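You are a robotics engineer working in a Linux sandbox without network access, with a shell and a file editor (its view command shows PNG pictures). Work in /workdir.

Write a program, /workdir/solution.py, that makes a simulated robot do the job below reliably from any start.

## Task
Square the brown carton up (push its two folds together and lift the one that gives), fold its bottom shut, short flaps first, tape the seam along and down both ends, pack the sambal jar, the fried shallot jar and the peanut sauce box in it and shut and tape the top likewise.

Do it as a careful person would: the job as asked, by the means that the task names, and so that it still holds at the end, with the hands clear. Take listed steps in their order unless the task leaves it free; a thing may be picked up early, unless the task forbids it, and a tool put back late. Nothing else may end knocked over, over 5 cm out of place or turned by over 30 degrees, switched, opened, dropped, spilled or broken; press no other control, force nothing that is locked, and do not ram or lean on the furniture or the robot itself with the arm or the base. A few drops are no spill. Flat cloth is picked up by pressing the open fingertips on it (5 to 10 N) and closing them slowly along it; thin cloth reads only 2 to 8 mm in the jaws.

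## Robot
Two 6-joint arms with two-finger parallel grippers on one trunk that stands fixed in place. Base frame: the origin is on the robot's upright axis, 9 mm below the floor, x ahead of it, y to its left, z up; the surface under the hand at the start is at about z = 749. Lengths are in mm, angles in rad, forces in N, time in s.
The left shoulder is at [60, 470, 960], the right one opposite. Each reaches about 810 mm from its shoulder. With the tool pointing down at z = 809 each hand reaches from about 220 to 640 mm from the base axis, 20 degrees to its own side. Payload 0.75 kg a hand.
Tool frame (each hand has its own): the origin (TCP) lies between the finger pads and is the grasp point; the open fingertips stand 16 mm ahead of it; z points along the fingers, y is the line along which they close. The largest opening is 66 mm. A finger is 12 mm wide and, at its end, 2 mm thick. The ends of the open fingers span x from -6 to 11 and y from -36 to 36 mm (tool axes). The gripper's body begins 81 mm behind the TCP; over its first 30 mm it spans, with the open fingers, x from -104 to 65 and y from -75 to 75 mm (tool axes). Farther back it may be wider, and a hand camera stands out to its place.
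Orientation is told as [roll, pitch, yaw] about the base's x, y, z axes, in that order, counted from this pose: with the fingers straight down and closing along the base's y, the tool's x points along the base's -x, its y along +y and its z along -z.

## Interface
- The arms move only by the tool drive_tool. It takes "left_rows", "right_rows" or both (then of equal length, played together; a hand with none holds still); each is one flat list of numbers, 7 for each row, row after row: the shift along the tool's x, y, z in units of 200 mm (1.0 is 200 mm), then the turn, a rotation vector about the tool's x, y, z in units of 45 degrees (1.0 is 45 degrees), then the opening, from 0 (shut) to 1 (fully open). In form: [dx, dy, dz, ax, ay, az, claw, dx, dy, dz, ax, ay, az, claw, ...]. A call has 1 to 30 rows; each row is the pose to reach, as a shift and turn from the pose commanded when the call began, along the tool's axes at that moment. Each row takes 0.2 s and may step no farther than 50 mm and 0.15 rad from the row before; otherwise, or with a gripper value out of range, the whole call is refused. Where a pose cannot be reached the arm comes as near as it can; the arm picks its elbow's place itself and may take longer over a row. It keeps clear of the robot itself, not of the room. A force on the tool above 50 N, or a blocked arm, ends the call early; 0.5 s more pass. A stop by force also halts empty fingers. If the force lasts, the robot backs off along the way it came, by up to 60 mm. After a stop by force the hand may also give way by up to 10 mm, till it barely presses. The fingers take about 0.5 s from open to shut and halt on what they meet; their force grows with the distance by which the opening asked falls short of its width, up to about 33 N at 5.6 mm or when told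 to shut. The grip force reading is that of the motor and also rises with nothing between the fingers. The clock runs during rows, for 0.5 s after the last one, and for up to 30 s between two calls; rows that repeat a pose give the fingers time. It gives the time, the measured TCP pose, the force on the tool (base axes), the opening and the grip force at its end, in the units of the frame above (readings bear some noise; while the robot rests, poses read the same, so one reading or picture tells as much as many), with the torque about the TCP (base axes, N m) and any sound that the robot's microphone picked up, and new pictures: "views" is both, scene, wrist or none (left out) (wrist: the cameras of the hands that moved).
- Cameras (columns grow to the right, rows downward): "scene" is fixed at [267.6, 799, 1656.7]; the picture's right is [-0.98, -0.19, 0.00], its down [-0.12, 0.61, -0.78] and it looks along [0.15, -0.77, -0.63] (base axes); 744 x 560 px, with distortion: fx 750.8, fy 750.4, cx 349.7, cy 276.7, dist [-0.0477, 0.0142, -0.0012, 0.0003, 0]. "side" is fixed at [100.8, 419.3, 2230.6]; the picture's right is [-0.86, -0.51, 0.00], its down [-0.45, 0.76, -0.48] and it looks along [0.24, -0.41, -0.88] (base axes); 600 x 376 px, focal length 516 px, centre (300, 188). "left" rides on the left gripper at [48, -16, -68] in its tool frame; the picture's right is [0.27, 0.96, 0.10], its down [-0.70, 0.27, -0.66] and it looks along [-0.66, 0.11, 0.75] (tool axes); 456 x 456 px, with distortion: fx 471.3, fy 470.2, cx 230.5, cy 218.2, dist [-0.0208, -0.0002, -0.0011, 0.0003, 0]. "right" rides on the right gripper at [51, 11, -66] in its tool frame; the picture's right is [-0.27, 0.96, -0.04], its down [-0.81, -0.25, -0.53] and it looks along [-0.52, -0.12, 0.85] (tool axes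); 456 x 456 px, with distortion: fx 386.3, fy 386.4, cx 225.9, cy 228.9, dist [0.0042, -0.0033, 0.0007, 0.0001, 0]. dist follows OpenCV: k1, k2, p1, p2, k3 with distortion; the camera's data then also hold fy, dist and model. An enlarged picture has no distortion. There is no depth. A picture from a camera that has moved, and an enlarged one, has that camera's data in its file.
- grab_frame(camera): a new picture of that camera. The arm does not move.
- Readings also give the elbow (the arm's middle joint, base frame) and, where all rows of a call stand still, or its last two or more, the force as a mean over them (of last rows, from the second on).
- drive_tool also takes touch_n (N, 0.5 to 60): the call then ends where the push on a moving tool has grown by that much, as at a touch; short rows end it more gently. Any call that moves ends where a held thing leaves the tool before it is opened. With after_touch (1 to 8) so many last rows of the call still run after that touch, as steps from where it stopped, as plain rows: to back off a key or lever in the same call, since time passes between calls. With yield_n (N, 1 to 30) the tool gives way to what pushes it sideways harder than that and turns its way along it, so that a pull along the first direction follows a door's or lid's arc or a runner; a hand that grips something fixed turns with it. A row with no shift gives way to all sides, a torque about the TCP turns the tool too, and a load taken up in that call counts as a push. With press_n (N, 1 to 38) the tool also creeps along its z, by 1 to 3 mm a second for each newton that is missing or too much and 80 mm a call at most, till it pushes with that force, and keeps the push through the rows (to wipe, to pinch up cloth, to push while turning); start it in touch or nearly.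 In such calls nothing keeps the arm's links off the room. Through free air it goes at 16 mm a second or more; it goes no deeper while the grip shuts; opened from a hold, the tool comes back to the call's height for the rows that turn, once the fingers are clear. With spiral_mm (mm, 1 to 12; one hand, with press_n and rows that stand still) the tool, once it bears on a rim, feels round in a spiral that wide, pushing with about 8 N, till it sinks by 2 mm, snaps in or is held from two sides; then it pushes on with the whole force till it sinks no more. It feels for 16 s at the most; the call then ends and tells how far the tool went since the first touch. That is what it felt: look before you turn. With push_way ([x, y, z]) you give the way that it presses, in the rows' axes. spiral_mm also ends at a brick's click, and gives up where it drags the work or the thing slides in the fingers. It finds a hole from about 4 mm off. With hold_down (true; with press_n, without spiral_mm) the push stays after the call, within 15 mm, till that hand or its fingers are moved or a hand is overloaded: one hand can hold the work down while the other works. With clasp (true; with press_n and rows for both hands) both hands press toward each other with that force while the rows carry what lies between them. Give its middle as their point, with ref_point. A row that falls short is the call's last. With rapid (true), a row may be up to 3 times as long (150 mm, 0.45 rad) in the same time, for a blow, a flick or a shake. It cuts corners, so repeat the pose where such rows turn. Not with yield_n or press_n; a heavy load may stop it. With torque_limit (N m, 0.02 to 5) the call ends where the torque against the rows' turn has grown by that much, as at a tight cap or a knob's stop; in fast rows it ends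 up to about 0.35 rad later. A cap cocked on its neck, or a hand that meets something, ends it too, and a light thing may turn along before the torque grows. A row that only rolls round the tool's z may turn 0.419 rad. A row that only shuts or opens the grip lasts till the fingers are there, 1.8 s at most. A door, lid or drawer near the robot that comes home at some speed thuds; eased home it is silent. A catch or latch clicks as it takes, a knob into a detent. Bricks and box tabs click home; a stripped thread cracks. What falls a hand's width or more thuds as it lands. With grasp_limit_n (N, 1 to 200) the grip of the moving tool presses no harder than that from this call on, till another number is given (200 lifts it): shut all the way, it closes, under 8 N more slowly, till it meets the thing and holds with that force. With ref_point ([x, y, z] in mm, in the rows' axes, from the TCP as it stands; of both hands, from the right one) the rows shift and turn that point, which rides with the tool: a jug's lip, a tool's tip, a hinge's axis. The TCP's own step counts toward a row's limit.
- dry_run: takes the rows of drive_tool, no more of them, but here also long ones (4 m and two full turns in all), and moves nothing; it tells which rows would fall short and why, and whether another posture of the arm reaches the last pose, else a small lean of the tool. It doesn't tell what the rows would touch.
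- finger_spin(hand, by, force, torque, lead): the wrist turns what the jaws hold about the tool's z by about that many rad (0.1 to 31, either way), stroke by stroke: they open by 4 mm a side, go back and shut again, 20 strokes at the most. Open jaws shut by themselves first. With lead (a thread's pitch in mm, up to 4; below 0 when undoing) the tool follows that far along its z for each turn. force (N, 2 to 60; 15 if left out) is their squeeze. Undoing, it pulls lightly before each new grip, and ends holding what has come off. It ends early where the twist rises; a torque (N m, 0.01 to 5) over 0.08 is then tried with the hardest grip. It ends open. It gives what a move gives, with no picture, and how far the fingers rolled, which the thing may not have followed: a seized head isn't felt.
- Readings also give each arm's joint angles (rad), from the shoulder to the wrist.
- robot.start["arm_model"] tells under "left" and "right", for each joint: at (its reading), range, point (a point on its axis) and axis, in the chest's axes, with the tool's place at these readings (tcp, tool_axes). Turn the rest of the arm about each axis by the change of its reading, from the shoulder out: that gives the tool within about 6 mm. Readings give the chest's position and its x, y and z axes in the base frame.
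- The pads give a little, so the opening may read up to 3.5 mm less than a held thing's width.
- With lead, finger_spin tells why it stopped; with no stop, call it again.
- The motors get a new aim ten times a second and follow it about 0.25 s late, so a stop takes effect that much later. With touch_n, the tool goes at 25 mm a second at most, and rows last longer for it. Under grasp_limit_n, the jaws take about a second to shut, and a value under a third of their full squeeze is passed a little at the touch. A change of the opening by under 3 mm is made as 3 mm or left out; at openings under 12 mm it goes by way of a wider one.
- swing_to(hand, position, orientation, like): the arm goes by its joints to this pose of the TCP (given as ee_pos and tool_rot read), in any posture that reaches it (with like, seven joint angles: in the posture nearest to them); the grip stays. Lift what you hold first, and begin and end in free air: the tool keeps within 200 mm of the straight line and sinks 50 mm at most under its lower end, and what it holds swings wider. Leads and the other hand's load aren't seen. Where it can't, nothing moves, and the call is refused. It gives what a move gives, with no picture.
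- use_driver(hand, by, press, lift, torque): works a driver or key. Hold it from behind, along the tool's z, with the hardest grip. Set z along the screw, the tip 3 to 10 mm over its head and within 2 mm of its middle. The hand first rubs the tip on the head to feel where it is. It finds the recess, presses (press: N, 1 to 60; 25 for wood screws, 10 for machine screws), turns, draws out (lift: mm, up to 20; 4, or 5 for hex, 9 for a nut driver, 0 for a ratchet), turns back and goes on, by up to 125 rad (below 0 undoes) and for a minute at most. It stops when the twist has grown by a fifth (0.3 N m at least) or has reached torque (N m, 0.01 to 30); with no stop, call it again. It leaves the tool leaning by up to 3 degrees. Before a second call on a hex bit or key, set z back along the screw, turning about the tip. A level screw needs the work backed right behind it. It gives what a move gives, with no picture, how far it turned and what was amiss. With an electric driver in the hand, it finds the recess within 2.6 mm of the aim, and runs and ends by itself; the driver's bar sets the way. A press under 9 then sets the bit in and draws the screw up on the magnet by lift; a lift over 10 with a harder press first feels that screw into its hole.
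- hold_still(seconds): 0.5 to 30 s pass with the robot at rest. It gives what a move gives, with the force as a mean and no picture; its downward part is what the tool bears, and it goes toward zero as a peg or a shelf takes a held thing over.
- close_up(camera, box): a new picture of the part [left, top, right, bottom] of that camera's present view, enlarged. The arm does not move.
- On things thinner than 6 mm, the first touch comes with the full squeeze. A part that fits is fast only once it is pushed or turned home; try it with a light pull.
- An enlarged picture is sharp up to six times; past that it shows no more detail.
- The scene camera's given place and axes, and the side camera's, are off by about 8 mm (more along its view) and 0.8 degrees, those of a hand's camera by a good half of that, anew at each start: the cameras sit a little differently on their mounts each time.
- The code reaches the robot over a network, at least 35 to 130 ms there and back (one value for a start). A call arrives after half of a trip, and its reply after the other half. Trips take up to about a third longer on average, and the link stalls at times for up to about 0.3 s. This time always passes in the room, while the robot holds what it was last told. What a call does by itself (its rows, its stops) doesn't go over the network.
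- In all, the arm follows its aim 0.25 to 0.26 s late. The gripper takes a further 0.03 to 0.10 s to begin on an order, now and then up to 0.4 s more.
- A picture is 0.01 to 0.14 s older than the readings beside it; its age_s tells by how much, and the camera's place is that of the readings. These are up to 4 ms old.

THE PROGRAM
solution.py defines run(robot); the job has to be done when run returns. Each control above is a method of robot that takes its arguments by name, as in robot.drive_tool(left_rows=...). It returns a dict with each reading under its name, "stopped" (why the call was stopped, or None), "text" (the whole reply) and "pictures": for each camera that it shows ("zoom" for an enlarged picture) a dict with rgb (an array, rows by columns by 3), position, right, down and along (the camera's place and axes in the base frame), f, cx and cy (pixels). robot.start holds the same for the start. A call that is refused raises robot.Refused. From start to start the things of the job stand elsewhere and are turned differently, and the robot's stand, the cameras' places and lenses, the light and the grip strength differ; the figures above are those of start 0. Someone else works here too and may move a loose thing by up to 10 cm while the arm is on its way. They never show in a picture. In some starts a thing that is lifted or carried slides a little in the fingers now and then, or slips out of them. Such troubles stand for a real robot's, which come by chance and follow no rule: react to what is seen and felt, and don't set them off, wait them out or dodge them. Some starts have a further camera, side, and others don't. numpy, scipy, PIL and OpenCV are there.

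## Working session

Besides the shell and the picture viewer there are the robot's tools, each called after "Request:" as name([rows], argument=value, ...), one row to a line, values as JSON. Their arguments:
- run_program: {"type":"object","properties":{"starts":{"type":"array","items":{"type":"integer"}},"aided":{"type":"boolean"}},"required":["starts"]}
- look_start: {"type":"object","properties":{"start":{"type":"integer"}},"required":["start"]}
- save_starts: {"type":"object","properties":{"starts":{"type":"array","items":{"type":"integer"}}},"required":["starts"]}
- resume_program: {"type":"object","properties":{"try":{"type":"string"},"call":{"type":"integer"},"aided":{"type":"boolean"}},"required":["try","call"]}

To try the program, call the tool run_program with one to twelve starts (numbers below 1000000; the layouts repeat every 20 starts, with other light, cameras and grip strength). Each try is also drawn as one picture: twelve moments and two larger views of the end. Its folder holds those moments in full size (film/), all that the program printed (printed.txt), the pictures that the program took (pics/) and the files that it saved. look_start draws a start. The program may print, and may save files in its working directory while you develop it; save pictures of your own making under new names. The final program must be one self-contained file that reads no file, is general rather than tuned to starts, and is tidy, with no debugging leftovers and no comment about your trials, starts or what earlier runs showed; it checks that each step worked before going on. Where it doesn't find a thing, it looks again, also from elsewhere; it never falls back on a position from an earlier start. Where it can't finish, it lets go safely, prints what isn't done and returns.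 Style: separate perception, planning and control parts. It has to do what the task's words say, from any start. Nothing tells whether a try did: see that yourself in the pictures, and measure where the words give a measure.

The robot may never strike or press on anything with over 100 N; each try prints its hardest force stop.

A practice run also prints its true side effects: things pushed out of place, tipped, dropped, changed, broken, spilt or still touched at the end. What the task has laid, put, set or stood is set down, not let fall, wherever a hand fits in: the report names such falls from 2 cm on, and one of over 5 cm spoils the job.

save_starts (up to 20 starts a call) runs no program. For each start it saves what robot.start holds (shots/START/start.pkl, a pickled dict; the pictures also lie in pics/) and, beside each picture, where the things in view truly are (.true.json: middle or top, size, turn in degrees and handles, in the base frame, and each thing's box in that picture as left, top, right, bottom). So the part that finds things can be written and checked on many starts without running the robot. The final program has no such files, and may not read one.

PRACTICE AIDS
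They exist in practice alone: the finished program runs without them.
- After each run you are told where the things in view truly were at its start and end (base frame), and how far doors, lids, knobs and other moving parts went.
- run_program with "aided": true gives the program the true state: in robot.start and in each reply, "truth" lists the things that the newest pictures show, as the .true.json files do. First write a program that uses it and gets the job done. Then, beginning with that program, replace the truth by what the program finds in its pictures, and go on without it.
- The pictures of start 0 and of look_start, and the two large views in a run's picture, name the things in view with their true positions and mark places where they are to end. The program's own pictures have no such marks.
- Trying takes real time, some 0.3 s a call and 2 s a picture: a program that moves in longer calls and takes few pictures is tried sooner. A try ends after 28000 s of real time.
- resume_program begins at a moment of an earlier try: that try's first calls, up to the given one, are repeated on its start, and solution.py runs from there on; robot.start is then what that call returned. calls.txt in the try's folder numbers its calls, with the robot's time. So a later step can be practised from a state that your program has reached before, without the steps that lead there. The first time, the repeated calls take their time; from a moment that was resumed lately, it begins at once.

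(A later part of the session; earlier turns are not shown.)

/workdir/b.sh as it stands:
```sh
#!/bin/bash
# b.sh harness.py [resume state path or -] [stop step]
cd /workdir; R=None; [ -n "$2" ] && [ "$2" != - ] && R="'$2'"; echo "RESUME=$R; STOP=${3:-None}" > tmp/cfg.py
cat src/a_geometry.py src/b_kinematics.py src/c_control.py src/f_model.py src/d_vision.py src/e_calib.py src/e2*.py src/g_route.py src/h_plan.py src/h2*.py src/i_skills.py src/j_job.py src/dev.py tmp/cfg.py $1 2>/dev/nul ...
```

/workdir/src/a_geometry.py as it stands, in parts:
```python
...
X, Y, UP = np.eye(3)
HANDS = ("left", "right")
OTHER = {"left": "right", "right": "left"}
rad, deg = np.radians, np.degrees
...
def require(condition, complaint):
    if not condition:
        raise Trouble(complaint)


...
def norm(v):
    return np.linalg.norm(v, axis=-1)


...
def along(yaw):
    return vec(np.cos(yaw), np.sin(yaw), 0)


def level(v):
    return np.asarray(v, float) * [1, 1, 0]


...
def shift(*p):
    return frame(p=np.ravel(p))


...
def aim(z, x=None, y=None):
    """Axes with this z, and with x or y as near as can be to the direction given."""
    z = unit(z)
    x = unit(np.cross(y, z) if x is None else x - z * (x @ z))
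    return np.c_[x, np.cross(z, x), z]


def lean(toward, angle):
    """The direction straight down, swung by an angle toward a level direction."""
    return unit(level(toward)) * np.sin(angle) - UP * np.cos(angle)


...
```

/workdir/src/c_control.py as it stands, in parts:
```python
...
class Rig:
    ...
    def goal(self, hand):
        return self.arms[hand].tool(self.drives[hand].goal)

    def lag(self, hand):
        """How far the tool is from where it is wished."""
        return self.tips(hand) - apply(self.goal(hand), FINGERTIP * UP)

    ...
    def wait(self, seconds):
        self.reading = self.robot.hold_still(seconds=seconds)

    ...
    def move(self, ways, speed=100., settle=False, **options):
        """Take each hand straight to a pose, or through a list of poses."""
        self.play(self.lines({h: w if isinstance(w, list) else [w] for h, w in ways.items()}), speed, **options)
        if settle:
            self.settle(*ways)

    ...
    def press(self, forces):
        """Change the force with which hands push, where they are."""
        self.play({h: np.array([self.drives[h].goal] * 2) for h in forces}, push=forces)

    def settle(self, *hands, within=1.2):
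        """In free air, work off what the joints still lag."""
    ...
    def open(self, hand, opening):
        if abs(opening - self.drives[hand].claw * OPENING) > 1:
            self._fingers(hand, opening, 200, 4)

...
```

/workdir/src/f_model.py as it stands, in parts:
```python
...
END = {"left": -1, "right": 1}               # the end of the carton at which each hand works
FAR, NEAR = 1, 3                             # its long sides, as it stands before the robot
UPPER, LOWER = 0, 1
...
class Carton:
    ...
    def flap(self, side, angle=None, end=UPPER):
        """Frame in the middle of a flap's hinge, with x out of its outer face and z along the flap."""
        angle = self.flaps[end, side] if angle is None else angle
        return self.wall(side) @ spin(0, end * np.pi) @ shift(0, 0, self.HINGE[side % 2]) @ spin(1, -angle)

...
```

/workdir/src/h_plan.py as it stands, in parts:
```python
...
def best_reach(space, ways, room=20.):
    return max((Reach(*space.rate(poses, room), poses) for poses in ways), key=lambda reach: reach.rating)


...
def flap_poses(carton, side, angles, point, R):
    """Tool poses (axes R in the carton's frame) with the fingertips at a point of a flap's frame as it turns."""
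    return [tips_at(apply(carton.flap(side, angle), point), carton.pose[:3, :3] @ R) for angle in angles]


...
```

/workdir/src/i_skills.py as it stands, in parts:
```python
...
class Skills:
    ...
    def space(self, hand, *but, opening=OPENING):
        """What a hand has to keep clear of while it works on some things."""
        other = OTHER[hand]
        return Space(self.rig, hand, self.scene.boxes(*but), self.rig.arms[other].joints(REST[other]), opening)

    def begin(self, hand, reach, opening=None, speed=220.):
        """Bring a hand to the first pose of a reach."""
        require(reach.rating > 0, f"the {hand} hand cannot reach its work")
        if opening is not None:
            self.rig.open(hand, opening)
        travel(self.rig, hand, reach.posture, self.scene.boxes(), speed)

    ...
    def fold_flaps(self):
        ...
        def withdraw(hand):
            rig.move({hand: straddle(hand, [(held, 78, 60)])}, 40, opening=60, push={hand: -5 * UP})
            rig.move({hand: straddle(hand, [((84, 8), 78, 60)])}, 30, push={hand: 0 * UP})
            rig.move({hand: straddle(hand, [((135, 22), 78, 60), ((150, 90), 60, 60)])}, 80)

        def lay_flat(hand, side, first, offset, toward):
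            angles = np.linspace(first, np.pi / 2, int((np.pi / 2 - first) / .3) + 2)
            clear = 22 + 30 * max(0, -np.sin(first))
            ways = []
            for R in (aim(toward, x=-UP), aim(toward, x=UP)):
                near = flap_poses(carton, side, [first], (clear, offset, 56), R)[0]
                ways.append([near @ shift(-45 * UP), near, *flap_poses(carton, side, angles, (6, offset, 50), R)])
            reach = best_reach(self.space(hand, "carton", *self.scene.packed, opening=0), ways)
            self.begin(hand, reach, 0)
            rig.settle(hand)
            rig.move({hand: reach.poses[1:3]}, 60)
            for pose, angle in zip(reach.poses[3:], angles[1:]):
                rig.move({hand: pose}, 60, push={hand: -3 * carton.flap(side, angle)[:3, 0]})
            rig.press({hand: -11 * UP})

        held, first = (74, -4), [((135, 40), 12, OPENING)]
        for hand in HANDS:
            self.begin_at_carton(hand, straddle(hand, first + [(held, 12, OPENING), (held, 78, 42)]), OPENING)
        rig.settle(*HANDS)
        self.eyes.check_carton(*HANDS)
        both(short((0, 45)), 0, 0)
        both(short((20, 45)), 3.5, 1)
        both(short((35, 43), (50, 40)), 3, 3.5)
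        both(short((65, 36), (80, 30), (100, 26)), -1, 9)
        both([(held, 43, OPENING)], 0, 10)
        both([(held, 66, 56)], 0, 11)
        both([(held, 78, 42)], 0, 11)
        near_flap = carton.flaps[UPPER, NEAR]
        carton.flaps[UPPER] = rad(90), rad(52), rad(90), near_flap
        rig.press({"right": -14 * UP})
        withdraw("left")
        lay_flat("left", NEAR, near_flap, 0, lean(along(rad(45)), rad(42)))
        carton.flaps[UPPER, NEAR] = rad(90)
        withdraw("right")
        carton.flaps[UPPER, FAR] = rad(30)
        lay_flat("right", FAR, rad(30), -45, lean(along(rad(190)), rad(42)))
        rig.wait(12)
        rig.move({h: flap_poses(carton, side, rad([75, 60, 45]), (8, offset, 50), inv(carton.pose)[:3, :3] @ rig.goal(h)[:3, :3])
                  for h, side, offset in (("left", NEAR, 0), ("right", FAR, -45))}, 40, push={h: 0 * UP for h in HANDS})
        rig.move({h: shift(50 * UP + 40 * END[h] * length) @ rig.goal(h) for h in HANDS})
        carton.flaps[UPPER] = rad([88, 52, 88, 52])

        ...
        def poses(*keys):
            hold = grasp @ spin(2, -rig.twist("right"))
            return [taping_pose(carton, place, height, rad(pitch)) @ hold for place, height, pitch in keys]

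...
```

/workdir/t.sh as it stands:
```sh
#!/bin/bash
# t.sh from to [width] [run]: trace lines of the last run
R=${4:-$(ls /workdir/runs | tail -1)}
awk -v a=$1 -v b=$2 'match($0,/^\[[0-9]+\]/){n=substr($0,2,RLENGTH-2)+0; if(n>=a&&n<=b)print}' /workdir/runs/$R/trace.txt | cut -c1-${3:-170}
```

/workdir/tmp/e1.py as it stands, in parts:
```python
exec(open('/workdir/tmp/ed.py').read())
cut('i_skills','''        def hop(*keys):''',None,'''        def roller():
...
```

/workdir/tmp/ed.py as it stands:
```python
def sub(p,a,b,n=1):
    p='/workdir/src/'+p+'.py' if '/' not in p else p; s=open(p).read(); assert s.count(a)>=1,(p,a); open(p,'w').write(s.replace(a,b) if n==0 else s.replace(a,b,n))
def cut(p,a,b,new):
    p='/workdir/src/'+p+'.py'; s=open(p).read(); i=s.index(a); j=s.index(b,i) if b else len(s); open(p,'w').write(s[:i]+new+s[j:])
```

```bash
cd /workdir; ./t.sh 199 275 170 056_start1 | cut -c1-150 | head -70
```

```text
[200] fold_f:2307 C(422,19,849) y-89 t0 s1 f(0,0,0,0) |l e(-1,-1,-1) p(0,0,0) o66 
[201] fold_f:2307 C(422,19,849) y-89 t0 s1 f(0,0,0,0) |r e(0,1,2) p(0,0,0) o66 
[202] fold_f:2308 C(422,19,849) y-89 t0 s1 f(0,0,0,0) |l e(-1,0,0) p(0,0,0) o66 |r e(-1,0,0) p(0,0,0) o66 
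[203] fold_f:2308 C(422,19,849) y-89 t0 s1 f(0,0,0,0) |l e(1,0,0) p(0,0,0) o66 
[204] fold_f:2308 C(422,19,849) y-89 t0 s1 f(0,0,0,0) |l e(0,0,0) p(0,0,0) o66 
[209] fold_f:2310 C(422,18,849) y-89 t0 s1 f(1,0,1,0) |l e(3,2,0) p(0,0,0) o66 |r e(3,-3,-2) p(0,0,0) o66 
[210] fold_f:2311 C(422,18,849) y-89 t0 s1 f(22,0,20,0) |l e(-1,-1,0) p(0,-3,-1) o66 |r e(-1,1,-2) p(0,3,-1) o66 
[211] fold_f:2312 C(423,18,849) y-89 t0 s1 f(46,0,48,0) |l e(-1,-2,2) p(0,-3,-4) o66 |r e(0,0,1) p(0,3,-4) o66 
[212] fold_f:2313 C(422,18,849) y-89 t0 s1 f(99,0,99,0) |l e(1,0,-1) p(0,1,-9) o66 |r e(-1,1,-3) p(0,-1,-9) o66 
[213] fold_f:2314 C(424,18,849) y-89 t0 s1 f(94,7,94,0) |l e(-1,0,2) p(0,0,-10) o66 |r e(-1,0,1) p(0,0,-10) o66 
[214] fold_f:2315 C(417,20,849) y-88 t0 s3 f(94,28,94,0) |l e(0,0,1) p(0,0,-11) o55 |r e(2,0,0) p(0,0,-11) o56 
[215] fold_f:2316 C(413,20,849) y-88 t0 s3 f(96,49,96,0) |l e(-2,-3,0) p(0,0,-11) o42 |r e(0,1,-1) p(0,0,-11) o41 
[216] fold_f:2319 C(413,19,849) y-88 t0 s3 f(96,49,96,0) |r e(0,1,-1) p(0,0,-14) o42 
[217] fold_f:2320 C(412,19,849) y-88 t0 s3 f(96,48,95,0) |l e(-3,-2,1) p(0,0,-5) o60 
[218] fold_f:2320 C(412,19,849) y-88 t0 s3 f(96,48,84,0) |l e(0,-1,0) p(0,0,0) o60 
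[219] fold_f:2320 C(412,19,849) y-88 t0 s3 f(96,48,84,0) |l e(-2,0,1) p(0,0,0) o60 
[220] fold_f:2321 C(412,19,849) y-88 t0 s3 f(96,48,84,0) |l e(-2,1,0) p(0,0,0) o0 
[221] fold_f:2321 C(412,19,849) y-88 t0 s3 f(96,48,84,0) |l e(-2,-1,0) p(0,0,0) o0 
[222] fold_f:2321 C(412,19,849) y-88 t0 s3 f(96,48,84,0) |l e(0,1,0) p(0,0,0) o0 
[223] fold_f:2321 C(413,19,849) y-88 t0 s3 f(96,48,84,2) |l e(-5,-3,-1) p(0,0,0) o0 
[224] fold_f:2321 C(424,15,849) y-92 t0 s2 f(97,50,85,8) |l e(-3,-2,-1) p(3,0,-1) o0 
[225] fold_f:2321 C(430,13,849) y-94 t0 s2 f(96,50,85,15) |l e(-5,-3,0) p(3,0,-2) o0 
[226] fold_f:2321 C(445,13,849) y-103 t0 s2 f(96,54,86,12) |l e(-7,-2,-3) p(2,0,-2) o0 
[227] fold_f:2321 C(454,12,849) y-107 t0 s2 f(97,56,86,11) |l e(-12,-3,-7) p(1,0,-3) o0 
[228] fold_f:2321 C(459,9,849) y-108 t0 s2 f(97,57,86,8) |l e(-17,-6,-6) p(1,0,-3) o0 
[229] fold_f:2321 C(461,8,849) y-109 t0 s2 f(97,57,86,2) |l e(-19,-7,-7) p(0,0,-3) o0 
[230] fold_f:2321 C(461,8,849) y-109 t0 s2 f(97,57,86,2) |l e(-19,-6,-8) p(0,0,-11) o0 
[231] fold_f:2323 C(461,8,849) y-109 t0 s2 f(88,44,84,2) |r e(8,-7,5) p(0,0,-5) o58 
[232] fold_f:2323 C(471,5,849) y-108 t0 s2 f(87,29,80,2) |r e(0,0,0) p(0,0,0) o61 
[233] fold_f:2323 C(471,5,849) y-108 t0 s2 f(87,29,80,2) |r e(0,0,-1) p(0,0,0) o61 
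[234] fold_f:2325 C(471,5,849) y-108 t0 s2 f(87,29,80,2) |r e(0,0,0) p(0,0,0) o0 
[235] fold_f:2325 C(471,5,849) y-108 t0 s2 f(87,28,80,2) |r e(0,-1,-1) p(0,0,0) o0 
[236] fold_f:2325 C(471,5,849) y-108 t0 s2 f(87,28,80,2) |r e(0,0,0) p(0,0,0) o0 
[237] fold_f:2325 C(471,5,849) y-108 t0 s2 f(87,28,80,2) |r e(1,0,5) p(0,0,0) o0 
[238] fold_f:2325 C(471,5,849) y-108 t0 s2 f(87,28,80,2) |r e(-10,6,-2) p(-2,0,-2) o0 
[239] fold_f:2325 C(471,5,850) y-108 t0 s2 f(87,28,80,2) |r e(-4,4,5) p(-1,0,-3) o0 
[240] fold_f:2325 C(470,4,850) y-108 t1 s2 f(88,31,81,2) |r e(0,4,15) p(-1,0,-3) o0 
[241] fold_f:2325 C(475,5,849) y-108 t0 s3 f(88,40,82,0) |r e(0,8,22) p(0,0,-3) o0 
[242] fold_f:2325 C(483,1,848) y-106 t1 s3 f(89,64,87,0) |r e(-9,7,-3) p(0,0,-11) o0 
[243] fold_f:2326 C(484,1,849) y-106 t1 s3 f(92,66,87,0) 
[244] fold_f:2327 C(483,0,849) y-105 t0 s3 f(88,36,82,0) |l e(2,1,-1) p(0,0,0) o0 |r e(-2,0,-1) p(0,0,0) o0 
[245] fold_f:2329 C(483,0,849) y-105 t0 s3 f(88,36,82,0) |l e(1,0,1) p(0,0,0) o0 |r e(0,1,2) p(0,0,0) o0 
[246] C(483,0,849) y-105 t0 s3 f(88,36,82,0) |l e(-2,1,-3) p(0,0,0) o0 
[247] C(483,0,849) y-105 t0 s3 f(88,36,82,0) |l e(-3,1,-3) p(0,0,0) o66 
[249] C(483,0,849) y-105 t0 s3 f(88,36,82,0) |r e(0,1,1) p(0,0,0) o0 
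[250] C(483,0,849) y-105 t0 s3 f(88,36,82,0) |r e(-1,-1,1) p(0,0,0) o66 
[254] clasp_:2247 C(483,0,849) y-105 t0 s3 f(88,36,82,0) |l e(-3,1,-3) p(0,0,0) o60 
[255] clasp_:2247 C(483,0,849) y-105 t0 s3 f(88,36,82,0) |l e(-1,2,-1) p(0,0,0) o60 
[256] clasp_:2247 C(483,0,849) y-105 t0 s3 f(88,36,82,0) |r e(-1,-1,1) p(0,0,0) o60 
[257] clasp_:2247 C(483,0,849) y-105 t0 s3 f(88,36,82,0) |r e(-3,-1,0) p(0,0,0) o60 
[258] clasp_:2248 C(483,0,849) y-105 t0 s3 f(88,36,82,0) |l e(-1,-1,0) p(0,0,0) o60 |r e(0,0,0) p(0,0,0) o60 
[259] clasp_:2248 C(483,0,849) y-105 t0 s3 f(88,36,82,0) |l e(1,1,0) p(0,0,0) o60 
[260] clasp_:2248 C(483,0,849) y-105 t0 s3 f(88,36,82,0) |l e(-1,-1,-2) p(0,0,0) o60 
[261] clasp_:2248 C(483,0,849) y-105 t0 s3 f(88,36,82,0) |l e(0,0,1) p(0,0,0) o60 
[265] clasp_:2250 C(485,4,849) y-104 t0 s3 f(88,35,82,0) |l e(1,3,4) p(0,0,0) o60 |r e(4,0,1) p(0,0,0) o60 
[266] clasp_:2251 C(486,4,849) y-103 t0 s2 f(88,33,81,0) |l e(1,1,4) p(-2,-8,0) o60 |r e(6,0,1) p(2,8,0) o60 
[267] clasp_:2252 C(484,2,862) y-103 t1 s2 f(87,29,81,0) |l e(0,1,-1) p(-2,-8,0) o60 |r e(4,0,1) p(2,8,0) o60 
[268] clasp_:2253 C(420,18,861) y-87 t1 s2 f(87,29,81,0) |l e(-2,-1,-1) p(0,-8,0) o60 |r e(2,0,-1) p(0,8,0) o60 
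[269] clasp_:2254 C(418,17,850) y-86 t0 s2 f(87,29,81,0) |l e(-3,-2,3) p(0,-8,0) o60 |r e(1,-1,2) p(0,8,0) o60 
[270] clasp_:2256 C(419,17,849) y-86 t0 s2 f(87,29,81,0) |l e(-2,-2,2) p(0,0,0) o60 |r e(2,-2,1) p(0,0,0) o60 
[271] clasp_:2257 C(419,17,849) y-86 t0 s2 f(87,29,81,0) |l e(0,0,0) p(0,0,0) o60 |r e(0,2,1) p(0,0,0) o60 
[272] C(419,17,849) y-86 t0 s2 f(87,29,81,0) |l e(-1,0,0) p(0,0,0) o60 
[273] C(419,17,849) y-86 t0 s2 f(87,29,81,0) |l e(-2,0,0) p(0,0,0) o66 
[275] C(419,17,849) y-86 t0 s2 f(87,29,81,0) |r e(1,0,0) p(0,0,0) o60 
```

```bash
cd /workdir && cat src/g_route.py; ls runs | tail -12; nproc; free -g
```

```text
# ======================================================================================
# Planning: clearance and routes through free air
# ======================================================================================

TRUNK = Box.spanning((-400, -700, 0), (182, 700, 838))
ROOM = [TRUNK,
        Box.spanning((-900, -2000, 0), (-130, 2000, 3000)),
        Box.spanning((-900, -2000, 1480), (2000, 2000, 3000)),
        Box.spanning((-900, -2000, 0), (2000, -870, 3000)),
        Box.spanning((-900, 870, 0), (2000, 2000, 3000)),
        Box.spanning((780, -2000, 0), (2000, 2000, 3000)),
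        Box.spanning((710, -2000, 1000), (2000, 2000, 3000))]
# Until the table is surveyed, the arms keep high over it, and higher still over its back.
TABLE_HEIGHT = 741.
UNSURVEYED = [Box.spanning((150, -1200, 0), (1500, 900, 850)), Box.spanning((620, -800, 0), (1500, 400, 1040))]
# The parts of the table (middle, half widths) in which things are looked for.
GOODS_AREA, GUN_AREA = ((470, 120), (290, 420)), ((460, -520), (290, 420))
# Places (x, y) at which the hands look in the survey, and the headings of their looks in degrees.
SURVEY = {"left": [(350, 420, 20), (560, 420, 50), (600, 240, -20), (430, 80, -40)],
          "right": [(420, -640, -20), (600, -380, 0), (580, -120, 40)]}


class Space:
    """What one arm has to keep clear of: boxes, and the other arm in a posture."""

    ARM_GAP = 15.

    def __init__(self, rig, hand, boxes, other=None, opening=None, held=None):
        self.arm, drive, rest = rig.arms[hand], rig.drives[hand], rig.drives[OTHER[hand]]
        self.boxes = ROOM + list(boxes)
        self.opening = rig.opening(hand) if opening is None else opening
        self.held = drive.held if held is None else held
        centres, radii = rig.arms[OTHER[hand]].spheres(rest.goal if other is None else other,
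                                                       rig.opening(OTHER[hand]), rest.held)
        self.other = centres[0], radii + self.ARM_GAP

    def clearances(self, postures):
        """For each posture, how far each of the arm's spheres is from anything."""
        centres, radii = self.arm.spheres(postures, self.opening, self.held)
        others, sizes = self.other
        square = (centres ** 2).sum(-1)[..., None] - 2 * centres @ others.T + (others ** 2).sum(-1)
        nearest = (np.sqrt(np.maximum(square, 0)) - sizes).min(-1)
        for box in self.boxes:
            nearest = np.minimum(nearest, box.distance(centres))
        return nearest - radii

    def clearance(self, postures):
        return self.clearances(postures).min()

    def rate(self, poses, room=20.):
        """How well the arm can go through some poses (up to 1; below 0, not at all), and in which posture it begins.

        The rating falls near the joints' ends and with less room than this round the arm.
        """
        best = (-np.inf, None)
        for q in self.arm.postures(poses[0]):
            path = self.arm.follow(q, poses[1:], 30.)
            if path is not None and self.arm.unfolded(path).all():
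                ease = min(self.arm.leeway(path).min() / .3, self.clearance(path) / room, 1)
                if ease * (1 if q[4] > 0 else .7) > best[0]:
                    best = (ease * (1 if q[4] > 0 else .7), q)
        return best

    def route(self, start, goal, margin=25.):
        """A joint path that keeps the margin, or near its ends as much as they have themselves."""
        ends = np.array([start, goal])
        at_ends = self.clearances(ends)
        places = self.arm.spheres(ends, self.opening, self.held)[0]
        weights = vec(600, 600, 450, 250, 300, 150) + (0 if self.held is None else 100)

        def line(a, b):
            return np.linspace(a, b, int(norm((b - a) * weights) / 22) + 2)

        def free(a, b):
            path = line(a, b)
            for postures in (path[4::8], path):
                if len(postures):
                    centres = self.arm.spheres(postures, self.opening, self.held)[0]
                    need = np.minimum(*(c - 1.5 + .2 * norm(centres - p) for c, p in zip(at_ends, places)))
                    if (self.clearances(postures) < np.minimum(need, margin)).any():
                        return False
                    if not self.arm.unfolded(postures).all():
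                        return False
            return True

        corners = [start, goal] if free(start, goal) else self._search(start, goal, free, weights)
        return np.concatenate([line(a, b) for a, b in itertools.pairwise(corners)])

    def _search(self, start, goal, free, weights):
        """Corners of a free path, from two random trees grown toward each other."""
        random = np.random.default_rng(0)
        spread = vec(.5, .7, .7, .8, .7, .6)
        low = np.maximum(np.minimum(start, goal) - spread, np.maximum(self.arm.low + .05, [-9, -9, .4, -9, -9, -9]))
        high = np.minimum(np.maximum(start, goal) + spread, self.arm.high - .05)
        low[4] = max(low[4], min(.25, start[4], goal[4]))
        trees = [[[start]], [[goal]]]
        for tree in trees:
            pose = self.arm.tool(tree[0][0])
            for away, distance in itertools.product((UP, -pose[:3, 2]), (50, 120)):
                q = self.arm.joints(shift(distance * away) @ pose, tree[0][0])
                if q is not None and free(tree[0][0], q):
                    tree.append(tree[0] + [q])

        def nearest(tree, q):
            return min(tree, key=lambda branch: norm((branch[-1] - q) * weights))

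        for turn in range(2500):
            target = random.uniform(low, high)
            branch = nearest(trees[turn % 2], target)
            q = branch[-1] + (target - branch[-1]) * min(1, random.uniform(40, 300) / norm((target - branch[-1]) * weights))
            if not free(branch[-1], q):
                continue
            trees[turn % 2].append(branch + [q])
            meeting = nearest(trees[1 - turn % 2], q)
            if free(q, meeting[-1]):
                corners = (branch + [q] + meeting[::-1])[::-1 if turn % 2 else 1]
                for _ in range(50):
                    (i, a), (j, b) = (divmod(t, 1) for t in np.sort(random.uniform(0, len(corners) - 1, 2)))
                    i, j = int(i), int(j)
                    a, b = (corners[k] + t * (corners[k + 1] - corners[k]) for k, t in ((i, a), (j, b)))
                    if i < j and free(a, b):
                        corners = corners[:i + 1] + [a, b] + corners[j + 1:]
                return corners
        raise Trouble(f"the {self.arm.hand} arm finds no free way")


def travel(rig, hand, posture, boxes, speed=220.):
    """Take an arm through free air to a posture."""
    if np.abs(posture - rig.drives[hand].goal).max() > 1e-3:
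        rig.traverse(hand, Space(rig, hand, boxes).route(rig.drives[hand].goal, posture), speed)


def viewpoint(cameras, space, target, ray, distance):
    """A free posture in which a hand's camera looks at a point, about along a ray and from a distance, or None."""
    random, arm = np.random.default_rng(0), space.arm
    back, upright = inv(cameras.mount(arm.hand)), UP + unit(level(target - arm.shoulder))
    for spread in np.linspace(0, 1, 600):
        look = unit(ray + .4 * spread * random.normal(size=3))
        camera = frame(aim(look, y=upright + 8 * spread * random.normal(size=3)),
                       target - distance * (1 + .2 * spread * random.normal()) * look)
        q = arm.joints(camera @ spin(0, -.1) @ back)
        if q is not None and arm.leeway(q) > .12 and abs(q[3]) < 1.9 and arm.unfolded(q) and space.clearance(q) > 40:
            return q
    return None


def viewpoints(cameras, space, target, seed, count=60):
    """Random free postures in which a hand's camera looks at a point from above."""
    random, arm, found = np.random.default_rng(seed), space.arm, []
    back = inv(cameras.mount(arm.hand))
    for _ in range(60 * count):
        ray = unit(random.normal(size=3))
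        if ray[2] > -.55:
            continue
        camera = frame(aim(ray, x=random.normal(size=3)), target - random.uniform(330, 560) * ray)
        q = arm.joints(camera @ spin(0, -.1) @ back)
        if q is not None and arm.leeway(q) > .12 and abs(q[3]) < 1.7 and abs(q[5]) < 2.2 \
                and arm.unfolded(q) and space.clearance(q) > 45:
            found.append(q)
            if len(found) == count:
                break
    return np.reshape(found, (-1, 6))


def most_varied(postures, count, first):
    """Some postures that differ most from each other, in an order that keeps the ways short."""
    weights = vec(1.5, 1.5, 1.5, 1, 1.5, .7)
    chosen = list(postures[:1])
    while len(chosen) < min(count, len(postures)):
        chosen.append(max(postures, key=lambda q: norm((np.array(chosen) - q) * weights).min()))
    tour = [first]
    while chosen:
        tour.append(chosen.pop(int(np.argmin(norm(np.array(chosen) - tour[-1])))))
    return tour[1:]

054_start8
054_start9
055_start9
056_start1
056_start14
056_start2
056_start5
056_start8
056_start9
057_start9
058_start9
059_start9
2
               total        used        free      shared  buff/cache   available
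Mem:               3           0           3           0           0           3
Swap:              0           0           0
```

```bash
cd /workdir && ./t.sh 240 400 170 056_start14 | grep fold_f | sed -E 's/fold_f:2//; s/ t0//' | cut -c1-125 | sed -n '6,62p'
```

```text
[250] 311 C(420,14,862) y-88 s0 f(23,0,23,0) |l e(0,-2,2) p(0,-3,-1) o66 |r e(-3,2,1) p(0,3,-1) o66 
[251] 312 C(420,14,862) y-88 s0 f(48,0,50,0) |l e(0,-4,3) p(0,-3,-4) o66 |r e(-2,4,4) p(0,3,-4) o66 
[252] 313 C(419,13,862) y-89 s1 f(99,0,99,0) |l e(-1,-2,0) p(0,1,-9) o66 |r e(-2,1,-2) p(0,-1,-9) o65 
[253] 314 C(421,13,862) y-89 s1 f(94,8,94,0) |l e(-2,-2,3) p(0,0,-10) o66 |r e(-2,0,1) p(0,0,-10) o65 
[254] 315 C(419,13,862) y-89 s1 f(94,35,94,0) |l e(-1,-2,2) p(0,0,-11) o55 |r e(-1,1,1) p(0,0,-11) o55 
[255] 316 C(417,13,862) y-89 s1 f(96,55,96,0) |l e(-3,-3,0) p(0,0,-11) o40 |r e(-2,2,-1) p(0,0,-11) o40 
[256] 319 C(416,13,862) y-89 s1 f(96,55,96,0) |r e(-3,2,-1) p(0,0,-14) o40 
[257] 320 C(416,14,862) y-89 s1 f(96,55,92,0) |l e(-4,-3,3) p(0,0,-5) o60 
[258] 320 C(416,14,862) y-89 s1 f(96,55,87,0) |l e(-1,0,-1) p(0,0,0) o60 
[259] 320 C(416,13,862) y-89 s1 f(96,55,87,0) |l e(-1,0,0) p(0,0,0) o60 
[260] 321 C(416,13,862) y-89 s1 f(96,55,87,0) |l e(-1,0,0) p(0,0,0) o0 
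[261] 321 C(416,13,862) y-89 s1 f(96,55,87,0) |l e(0,0,0) p(0,0,0) o0 
[262] 321 C(416,13,862) y-89 s1 f(96,55,87,2) |l e(-3,-2,1) p(0,0,0) o0 
[263] 321 C(423,12,862) y-91 s1 f(97,56,87,8) |l e(-3,-2,0) p(3,0,-1) o0 
[264] 321 C(429,9,862) y-92 s1 f(97,56,87,15) |l e(-4,-3,2) p(3,0,-2) o0 
[265] 321 C(434,7,862) y-94 s1 f(97,56,87,16) |l e(-10,-6,2) p(2,0,-2) o0 
[266] 321 C(443,5,862) y-98 s1 f(97,57,87,17) |l e(-14,-9,0) p(1,0,-3) o0 
[267] 321 C(462,3,862) y-111 s-1 f(98,61,88,9) |l e(-11,-5,-5) p(1,0,-3) o0 
[268] 321 C(464,2,862) y-112 s-1 f(98,61,88,5) |l e(-14,-5,-7) p(0,0,-3) o0 
[269] 321 C(464,2,862) y-112 s-1 f(98,62,88,5) |l e(-14,-5,-7) p(0,0,-11) o0 
[270] 323 C(464,1,862) y-112 s-1 f(90,46,87,5) |r e(10,-10,3) p(0,0,-5) o60 
[271] 323 C(465,2,862) y-112 s-1 f(83,31,86,5) |r e(0,-2,-1) p(0,0,0) o60 
[272] 323 C(465,2,862) y-112 s-1 f(83,31,86,5) |r e(-1,0,0) p(0,0,0) o60 
[273] 325 C(465,2,862) y-112 s-1 f(83,30,86,5) |r e(-1,0,1) p(0,0,0) o0 
[274] 325 C(465,2,862) y-112 s-1 f(83,30,85,5) |r e(0,-2,0) p(0,0,0) o0 
[275] 325 C(465,2,862) y-112 s-1 f(83,30,85,5) |r e(0,1,0) p(0,0,0) o0 
[276] 325 C(468,5,862) y-112 s-1 f(86,46,87,5) |r e(2,1,10) p(0,0,0) o0 
[277] 325 C(468,5,862) y-111 s-1 f(85,38,86,5) |r e(-9,7,1) p(-2,0,-2) o0 
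[278] 325 C(471,4,862) y-112 s-0 f(84,37,86,5) |r e(-8,7,4) p(-1,0,-3) o0 
[279] 325 C(473,2,862) y-112 s-0 f(86,46,87,5) |r e(-7,8,8) p(-1,0,-3) o0 
[280] 325 C(483,-4,862) y-111 s-0 f(88,62,88,5) |r e(-5,5,3) p(0,0,-3) o0 
[281] 325 C(485,-7,862) y-110 s-0 f(93,70,88,5) |r e(-7,4,-5) p(0,0,-11) o0 
[282] 326 C(485,-7,862) y-110 s-0 f(94,71,88,5) 
[283] 327 C(485,-6,862) y-109 s0 f(86,38,85,5) |l e(1,1,-1) p(0,0,0) o0 |r e(0,0,0) p(0,0,0) o0 
[284] 329 C(485,-6,862) y-109 s0 f(86,38,85,5) |l e(0,-1,-1) p(0,0,0) o0 |r e(0,0,0) p(0,0,0) o0 
[320] 307 C(422,14,862) y-88 s0 f(85,36,85,5) |l e(0,1,-1) p(0,0,0) o66 
[321] 307 C(422,14,862) y-88 s0 f(85,36,85,5) |r e(-1,-1,0) p(0,0,0) o66 
[322] 308 C(422,14,862) y-88 s0 f(85,36,85,5) |l e(0,0,0) p(0,0,0) o66 
[327] 310 C(422,14,862) y-88 s0 f(85,36,85,5) |l e(1,1,1) p(0,0,0) o66 |r e(1,-2,0) p(0,0,0) o66 
[328] 311 C(422,14,862) y-88 s0 f(85,36,85,5) |l e(-9,-11,0) p(0,-3,-1) o66 |r e(-10,10,-1) p(0,3,-1) o66 
[329] 312 C(422,14,862) y-88 s0 f(85,36,85,5) |l e(-8,-9,-4) p(0,-3,-4) o66 |r e(-10,7,-5) p(0,3,-4) o66 
[330] 313 C(422,14,862) y-88 s0 f(99,36,99,5) |l e(-2,-3,-1) p(0,1,-9) o66 |r e(-3,3,-3) p(0,-1,-9) o66 
[331] 314 C(424,14,862) y-88 s0 f(94,36,94,5) |l e(-4,-2,2) p(0,0,-10) o65 |r e(-5,2,1) p(0,0,-10) o65 
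[332] 315 C(427,14,862) y-88 s0 f(95,43,94,5) |l e(-3,-2,3) p(0,0,-11) o57 |r e(-3,2,1) p(0,0,-11) o56 
[333] 316 C(426,14,862) y-88 s0 f(96,59,96,5) |l e(-4,-3,1) p(0,0,-11) o44 |r e(-4,3,-1) p(0,0,-11) o42 
[334] 319 C(426,14,862) y-88 s0 f(96,59,96,5) |r e(-4,3,-1) p(0,0,-14) o42 
[335] 320 C(426,14,862) y-88 s0 f(96,59,92,5) |l e(-5,-3,3) p(0,0,-5) o60 
[336] 320 C(425,14,862) y-88 s0 f(96,59,87,5) |l e(0,0,-1) p(0,0,0) o60 
[337] 320 C(425,14,862) y-88 s0 f(96,59,87,5) |l e(0,0,0) p(0,0,0) o60 
[338] 321 C(425,14,862) y-88 s0 f(96,59,87,5) |l e(0,0,1) p(0,0,0) o0 
[339] 321 C(425,14,862) y-88 s0 f(96,59,87,5) |l e(0,0,0) p(0,0,0) o0 
[340] 321 C(425,14,862) y-88 s0 f(96,59,87,5) |l e(0,-1,0) p(0,0,0) o0 
[341] 321 C(431,12,862) y-90 s0 f(96,60,87,12) |l e(1,-1,-1) p(3,0,-1) o0 
[342] 321 C(438,10,862) y-93 s0 f(96,60,88,14) |l e(-5,-2,-1) p(2,0,-2) o0 
[343] 321 C(452,5,862) y-100 s-2 f(97,62,89,11) |l e(-6,-2,-4) p(2,0,-2) o0 
[344] 321 C(459,2,862) y-104 s-3 f(97,63,89,10) |l e(-11,-5,-3) p(1,0,-3) o0 
[345] 321 C(462,1,862) y-105 s-3 f(97,64,89,5) |l e(-16,-7,-7) p(0,0,-3) o0 
```

```bash
cd /workdir && cat > tmp/e.py <<'EOF'
exec(open('/workdir/tmp/ed.py').read())
cut('i_skills','        def lay_flat(','        held, first = (74','''        def lay_flat(hand, side, toward):
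            """Both hands work near the same end, or the one's push would turn the carton about the other."""
            first, offset = carton.flaps[UPPER, side], -50 * END[hand]
            angles = np.linspace(first, np.pi / 2, int((np.pi / 2 - first) / .3) + 2)
            clear = 26 + 30 * max(0, -np.sin(first))
            ways = []
            for R in (aim(toward, x=-UP), aim(toward, x=UP)):
                near = flap_poses(carton, side, [first], (clear, offset, 58), R)[0]
                ways.append([near @ shift(-45 * UP), near, *flap_poses(carton, side, angles, (6, offset, 53), R),
                             *flap_poses(carton, side, rad([75, 60, 45]), (8, offset, 53), R)])
            reach = best_reach(self.space(hand, "carton", *self.scene.packed, opening=0), ways)
            self.begin(hand, reach, 0)
            rig.settle(hand)
            rig.move({hand: reach.poses[1:3]}, 60)
            for pose, angle in zip(reach.poses[3:], angles[1:]):
                force = -3.5 * carton.flap(side, angle)[:3, 0]
                rig.move({hand: pose, OTHER[hand]: rig.goal(OTHER[hand])}, 60,
                         push={hand: force, OTHER[hand]: -15 * UP - level(force)})
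            rig.press({hand: -11 * UP, OTHER[hand]: -11 * UP})
            require(norm(rig.lag(hand)) < 13, "a long flap does not go down")
            carton.flaps[UPPER, side] = np.pi / 2
            return reach.poses[-3:]

''')
cut('i_skills','        near_flap = carton.flaps','        rig.move({h: shift(50 * UP + 40','''        carton.flaps[UPPER, :NEAR] = rad([90, 52, 90])
        rig.press({"right": -15 * UP})
        withdraw("left")
        easing = {"left": lay_flat("left", NEAR, lean(along(rad(45)), rad(42)))}
        withdraw("right")
        carton.flaps[UPPER, FAR] = rad(30)
        easing["right"] = lay_flat("right", FAR, lean(along(rad(190)), rad(42)))
        rig.wait(12)
        rig.move(easing, 40, push={h: 0 * UP for h in HANDS})
''')
EOF
python3 tmp/e.py; ./b.sh exp/real.py && timeout 500 python3 tmp/mock.py 056_start1/state199.pkl 056_start14/state240.pkl 056_start9/state283.pkl
```

```text
056_start1/state199.pkl ok 9
056_start14/state240.pkl ok 23
056_start9/state283.pkl ok 8
```

```bash
cd /workdir && sed -n 1,135p src/d_vision.py
```

```text
# ======================================================================================
# Perception: pictures, edges and model fitting
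# ======================================================================================

COLOUR_AXES = np.array([[.33, .33, .33], [1.2, -1.2, 0], [.6, .6, -1.2]], np.float32)
WARMTH = np.float32([0, .5, 1])              # red against blue, from those axes


def camera_pose(picture):
    U, _, V = np.linalg.svd(np.c_[picture["right"], picture["down"], picture["along"]])
    return frame(U @ V, picture["position"])


def sample(image, pixels, mode=cv2.INTER_LINEAR):
    """An image's values at pixels given in an array of any shape; zero outside it."""
    flat = np.asarray(pixels, np.float32).reshape(-1, 2)
    grid = np.resize(flat, (len(flat) // 1024 + 1, 1024, 2))
    values = cv2.remap(image, grid, None, mode).reshape((-1,) + image.shape[2:])
    return values[:len(flat)].reshape(np.shape(pixels)[:-1] + image.shape[2:])


def edge_directions(colour, shown, blur):
    """Directions across an image's edges, as vectors of the doubled angle with a length of up to one."""
    turned = ((cv2.Sobel(colour, -1, 1, 0) + 1j * cv2.Sobel(colour, -1, 0, 1)) ** 2).sum(2) / 16
    size = np.abs(turned) + 1e-9
    turned = turned / size * np.clip((np.sqrt(size) - .02) / .08, 0, 1) * cv2.erode(shown.astype(np.uint8), np.ones((3, 3)))
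    return cv2.GaussianBlur(np.dstack([turned.real, turned.imag]).astype(np.float32), (0, 0), blur)


class View:
    """A picture with its camera's lens and pose, and a mask of what the robot leaves clear."""

    def __init__(self, picture, camera, joints=None):
        self.camera, self.joints = camera, joints
        self.rgb = np.ascontiguousarray(picture["rgb"])
        self.focal = vec(picture["f"], picture.get("fy", picture["f"]))
        self.centre = vec(picture["cx"], picture["cy"]) - .5
        self.dist = np.array(picture.get("dist", np.zeros(5)), float)
        self.told = self.pose = camera_pose(picture)
        self.colour = cv2.GaussianBlur(self.rgb.astype(np.float32) @ COLOUR_AXES.T, (0, 0), .6)
        self.set_clear(np.ones(self.rgb.shape[:2], np.uint8))

    def set_clear(self, clear):
        self.room = cv2.distanceTransform(np.pad(clear, 1), cv2.DIST_L2, 3)[1:-1, 1:-1].copy()

    @property
    def eye(self):
        return self.pose[:3, 3]

    def depth(self, points):
        return (points - self.eye) @ self.pose[:3, 2]

    def pixel_size(self, points):
        return np.maximum(self.depth(points), 1) / self.focal[0]

    def project(self, points):
        d = (points - self.eye) @ self.pose[:3, :3]
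        x, y = np.moveaxis(d[..., :2] / np.maximum(d[..., 2:], 1), -1, 0)
        k1, k2, p1, p2, _ = self.dist
        r = x * x + y * y
        near, grow = r < 1, 1 + k1 * np.minimum(r, 1) + k2 * np.minimum(r, 1) ** 2
        return self.centre + self.focal * np.stack([x * grow + near * (2 * p1 * x * y + p2 * (r + 2 * x * x)),
                                                    y * grow + near * (2 * p2 * x * y + p1 * (r + 2 * y * y))], -1)

    def rays(self, pixels):
        flat = (np.reshape(pixels, (-1, 1, 2)) - self.centre) / self.focal
        flat = cv2.undistortPoints(flat, np.eye(3), self.dist).reshape(-1, 2)
        return unit(np.c_[flat, np.ones(len(flat))] @ self.pose[:3, :3].T).reshape(np.shape(pixels)[:-1] + (3,))

    def on_level(self, pixels, z):
        rays = self.rays(pixels)
        return self.eye + rays * (z - self.eye[2]) / np.minimum(rays[..., 2:], -1e-3)

    def shows(self, points, margin=2.):
        return (sample(self.room, self.project(points)) > margin) & (self.depth(points) > 20)

    def outline(self, points, tangents):
        """Pixels of edge points, and unit normals of the edges there."""
        pixels = self.project(points)
        return pixels, unit(self.project(points + tangents) - pixels)[..., ::-1] * [1, -1]

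    def tones(self, soften):
        """The picture in logarithmic brightness and tints, in which light and shade differ little."""
        return cv2.GaussianBlur(np.log(self.rgb.astype(np.float32) + 25) @ COLOUR_AXES.T, (0, 0), soften)

    def cover(self, mask, centres, radii):
        """Blank in a mask the hull of some spheres."""
        front = self.depth(centres) > 12
        if front.any():
            ring = np.array([self.pose[:3, :3] @ along(a) for a in np.arange(8) * np.pi / 4])
            pixels = self.project(centres[front, None] + radii[front, None, None] * ring).reshape(-1, 2)
            cv2.fillConvexPoly(mask, cv2.convexHull(np.clip(pixels, -8000, 8000).astype(np.int32)), 0)


class Cameras:
    """Takes pictures and gives them their calibrated poses."""

    def __init__(self, rig, start):
        self.rig = rig
        pictures = start["pictures"]
        self.wide = {name: View(pictures[name], name) for name in ("scene", "side") if name in pictures}
        self.fix = {name: np.zeros(6) for name in self.wide}
        self.lens = {h: View(pictures[h], h) for h in HANDS}
        self.on_tool = {h: inv(rig.arms[h].read_pose(start)) @ self.lens[h].told for h in HANDS}

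    def mount(self, hand):
        told, error = self.on_tool[hand], self.rig.arms[hand].mount
        return frame(error[:3, :3] @ told[:3, :3], told[:3, 3] + error[:3, 3])

    def place(self, view):
        """Set a view's pose by the calibration as it stands."""
        if view.camera in HANDS:
            view.pose = self.rig.arms[view.camera].tool(view.joints) @ self.mount(view.camera)
        else:
            view.pose = view.told @ nudge(self.fix[view.camera])
        return view

    def _view(self, picture, camera):
        view = View(picture, camera)
        if camera in HANDS:
            view.joints = self.rig.arms[camera].ideal_joints(view.told @ inv(self.on_tool[camera]),
                                                             self.rig.joints(camera))
        return self.mask_robot(self.place(view))

    def mask_robot(self, view):
        clear = np.ones(view.rgb.shape[:2], np.uint8)
        for hand, arm in self.rig.arms.items():
            frames = arm.links(self.rig.joints(hand))
            parts = arm.parts(self.rig.opening(hand))
            for link, spheres in parts[-2:] if hand == view.camera else parts:
                view.cover(clear, apply(frames[link], spheres[:, :3]), spheres[:, 3] + 3)
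        view.set_clear(clear)
        return view
```

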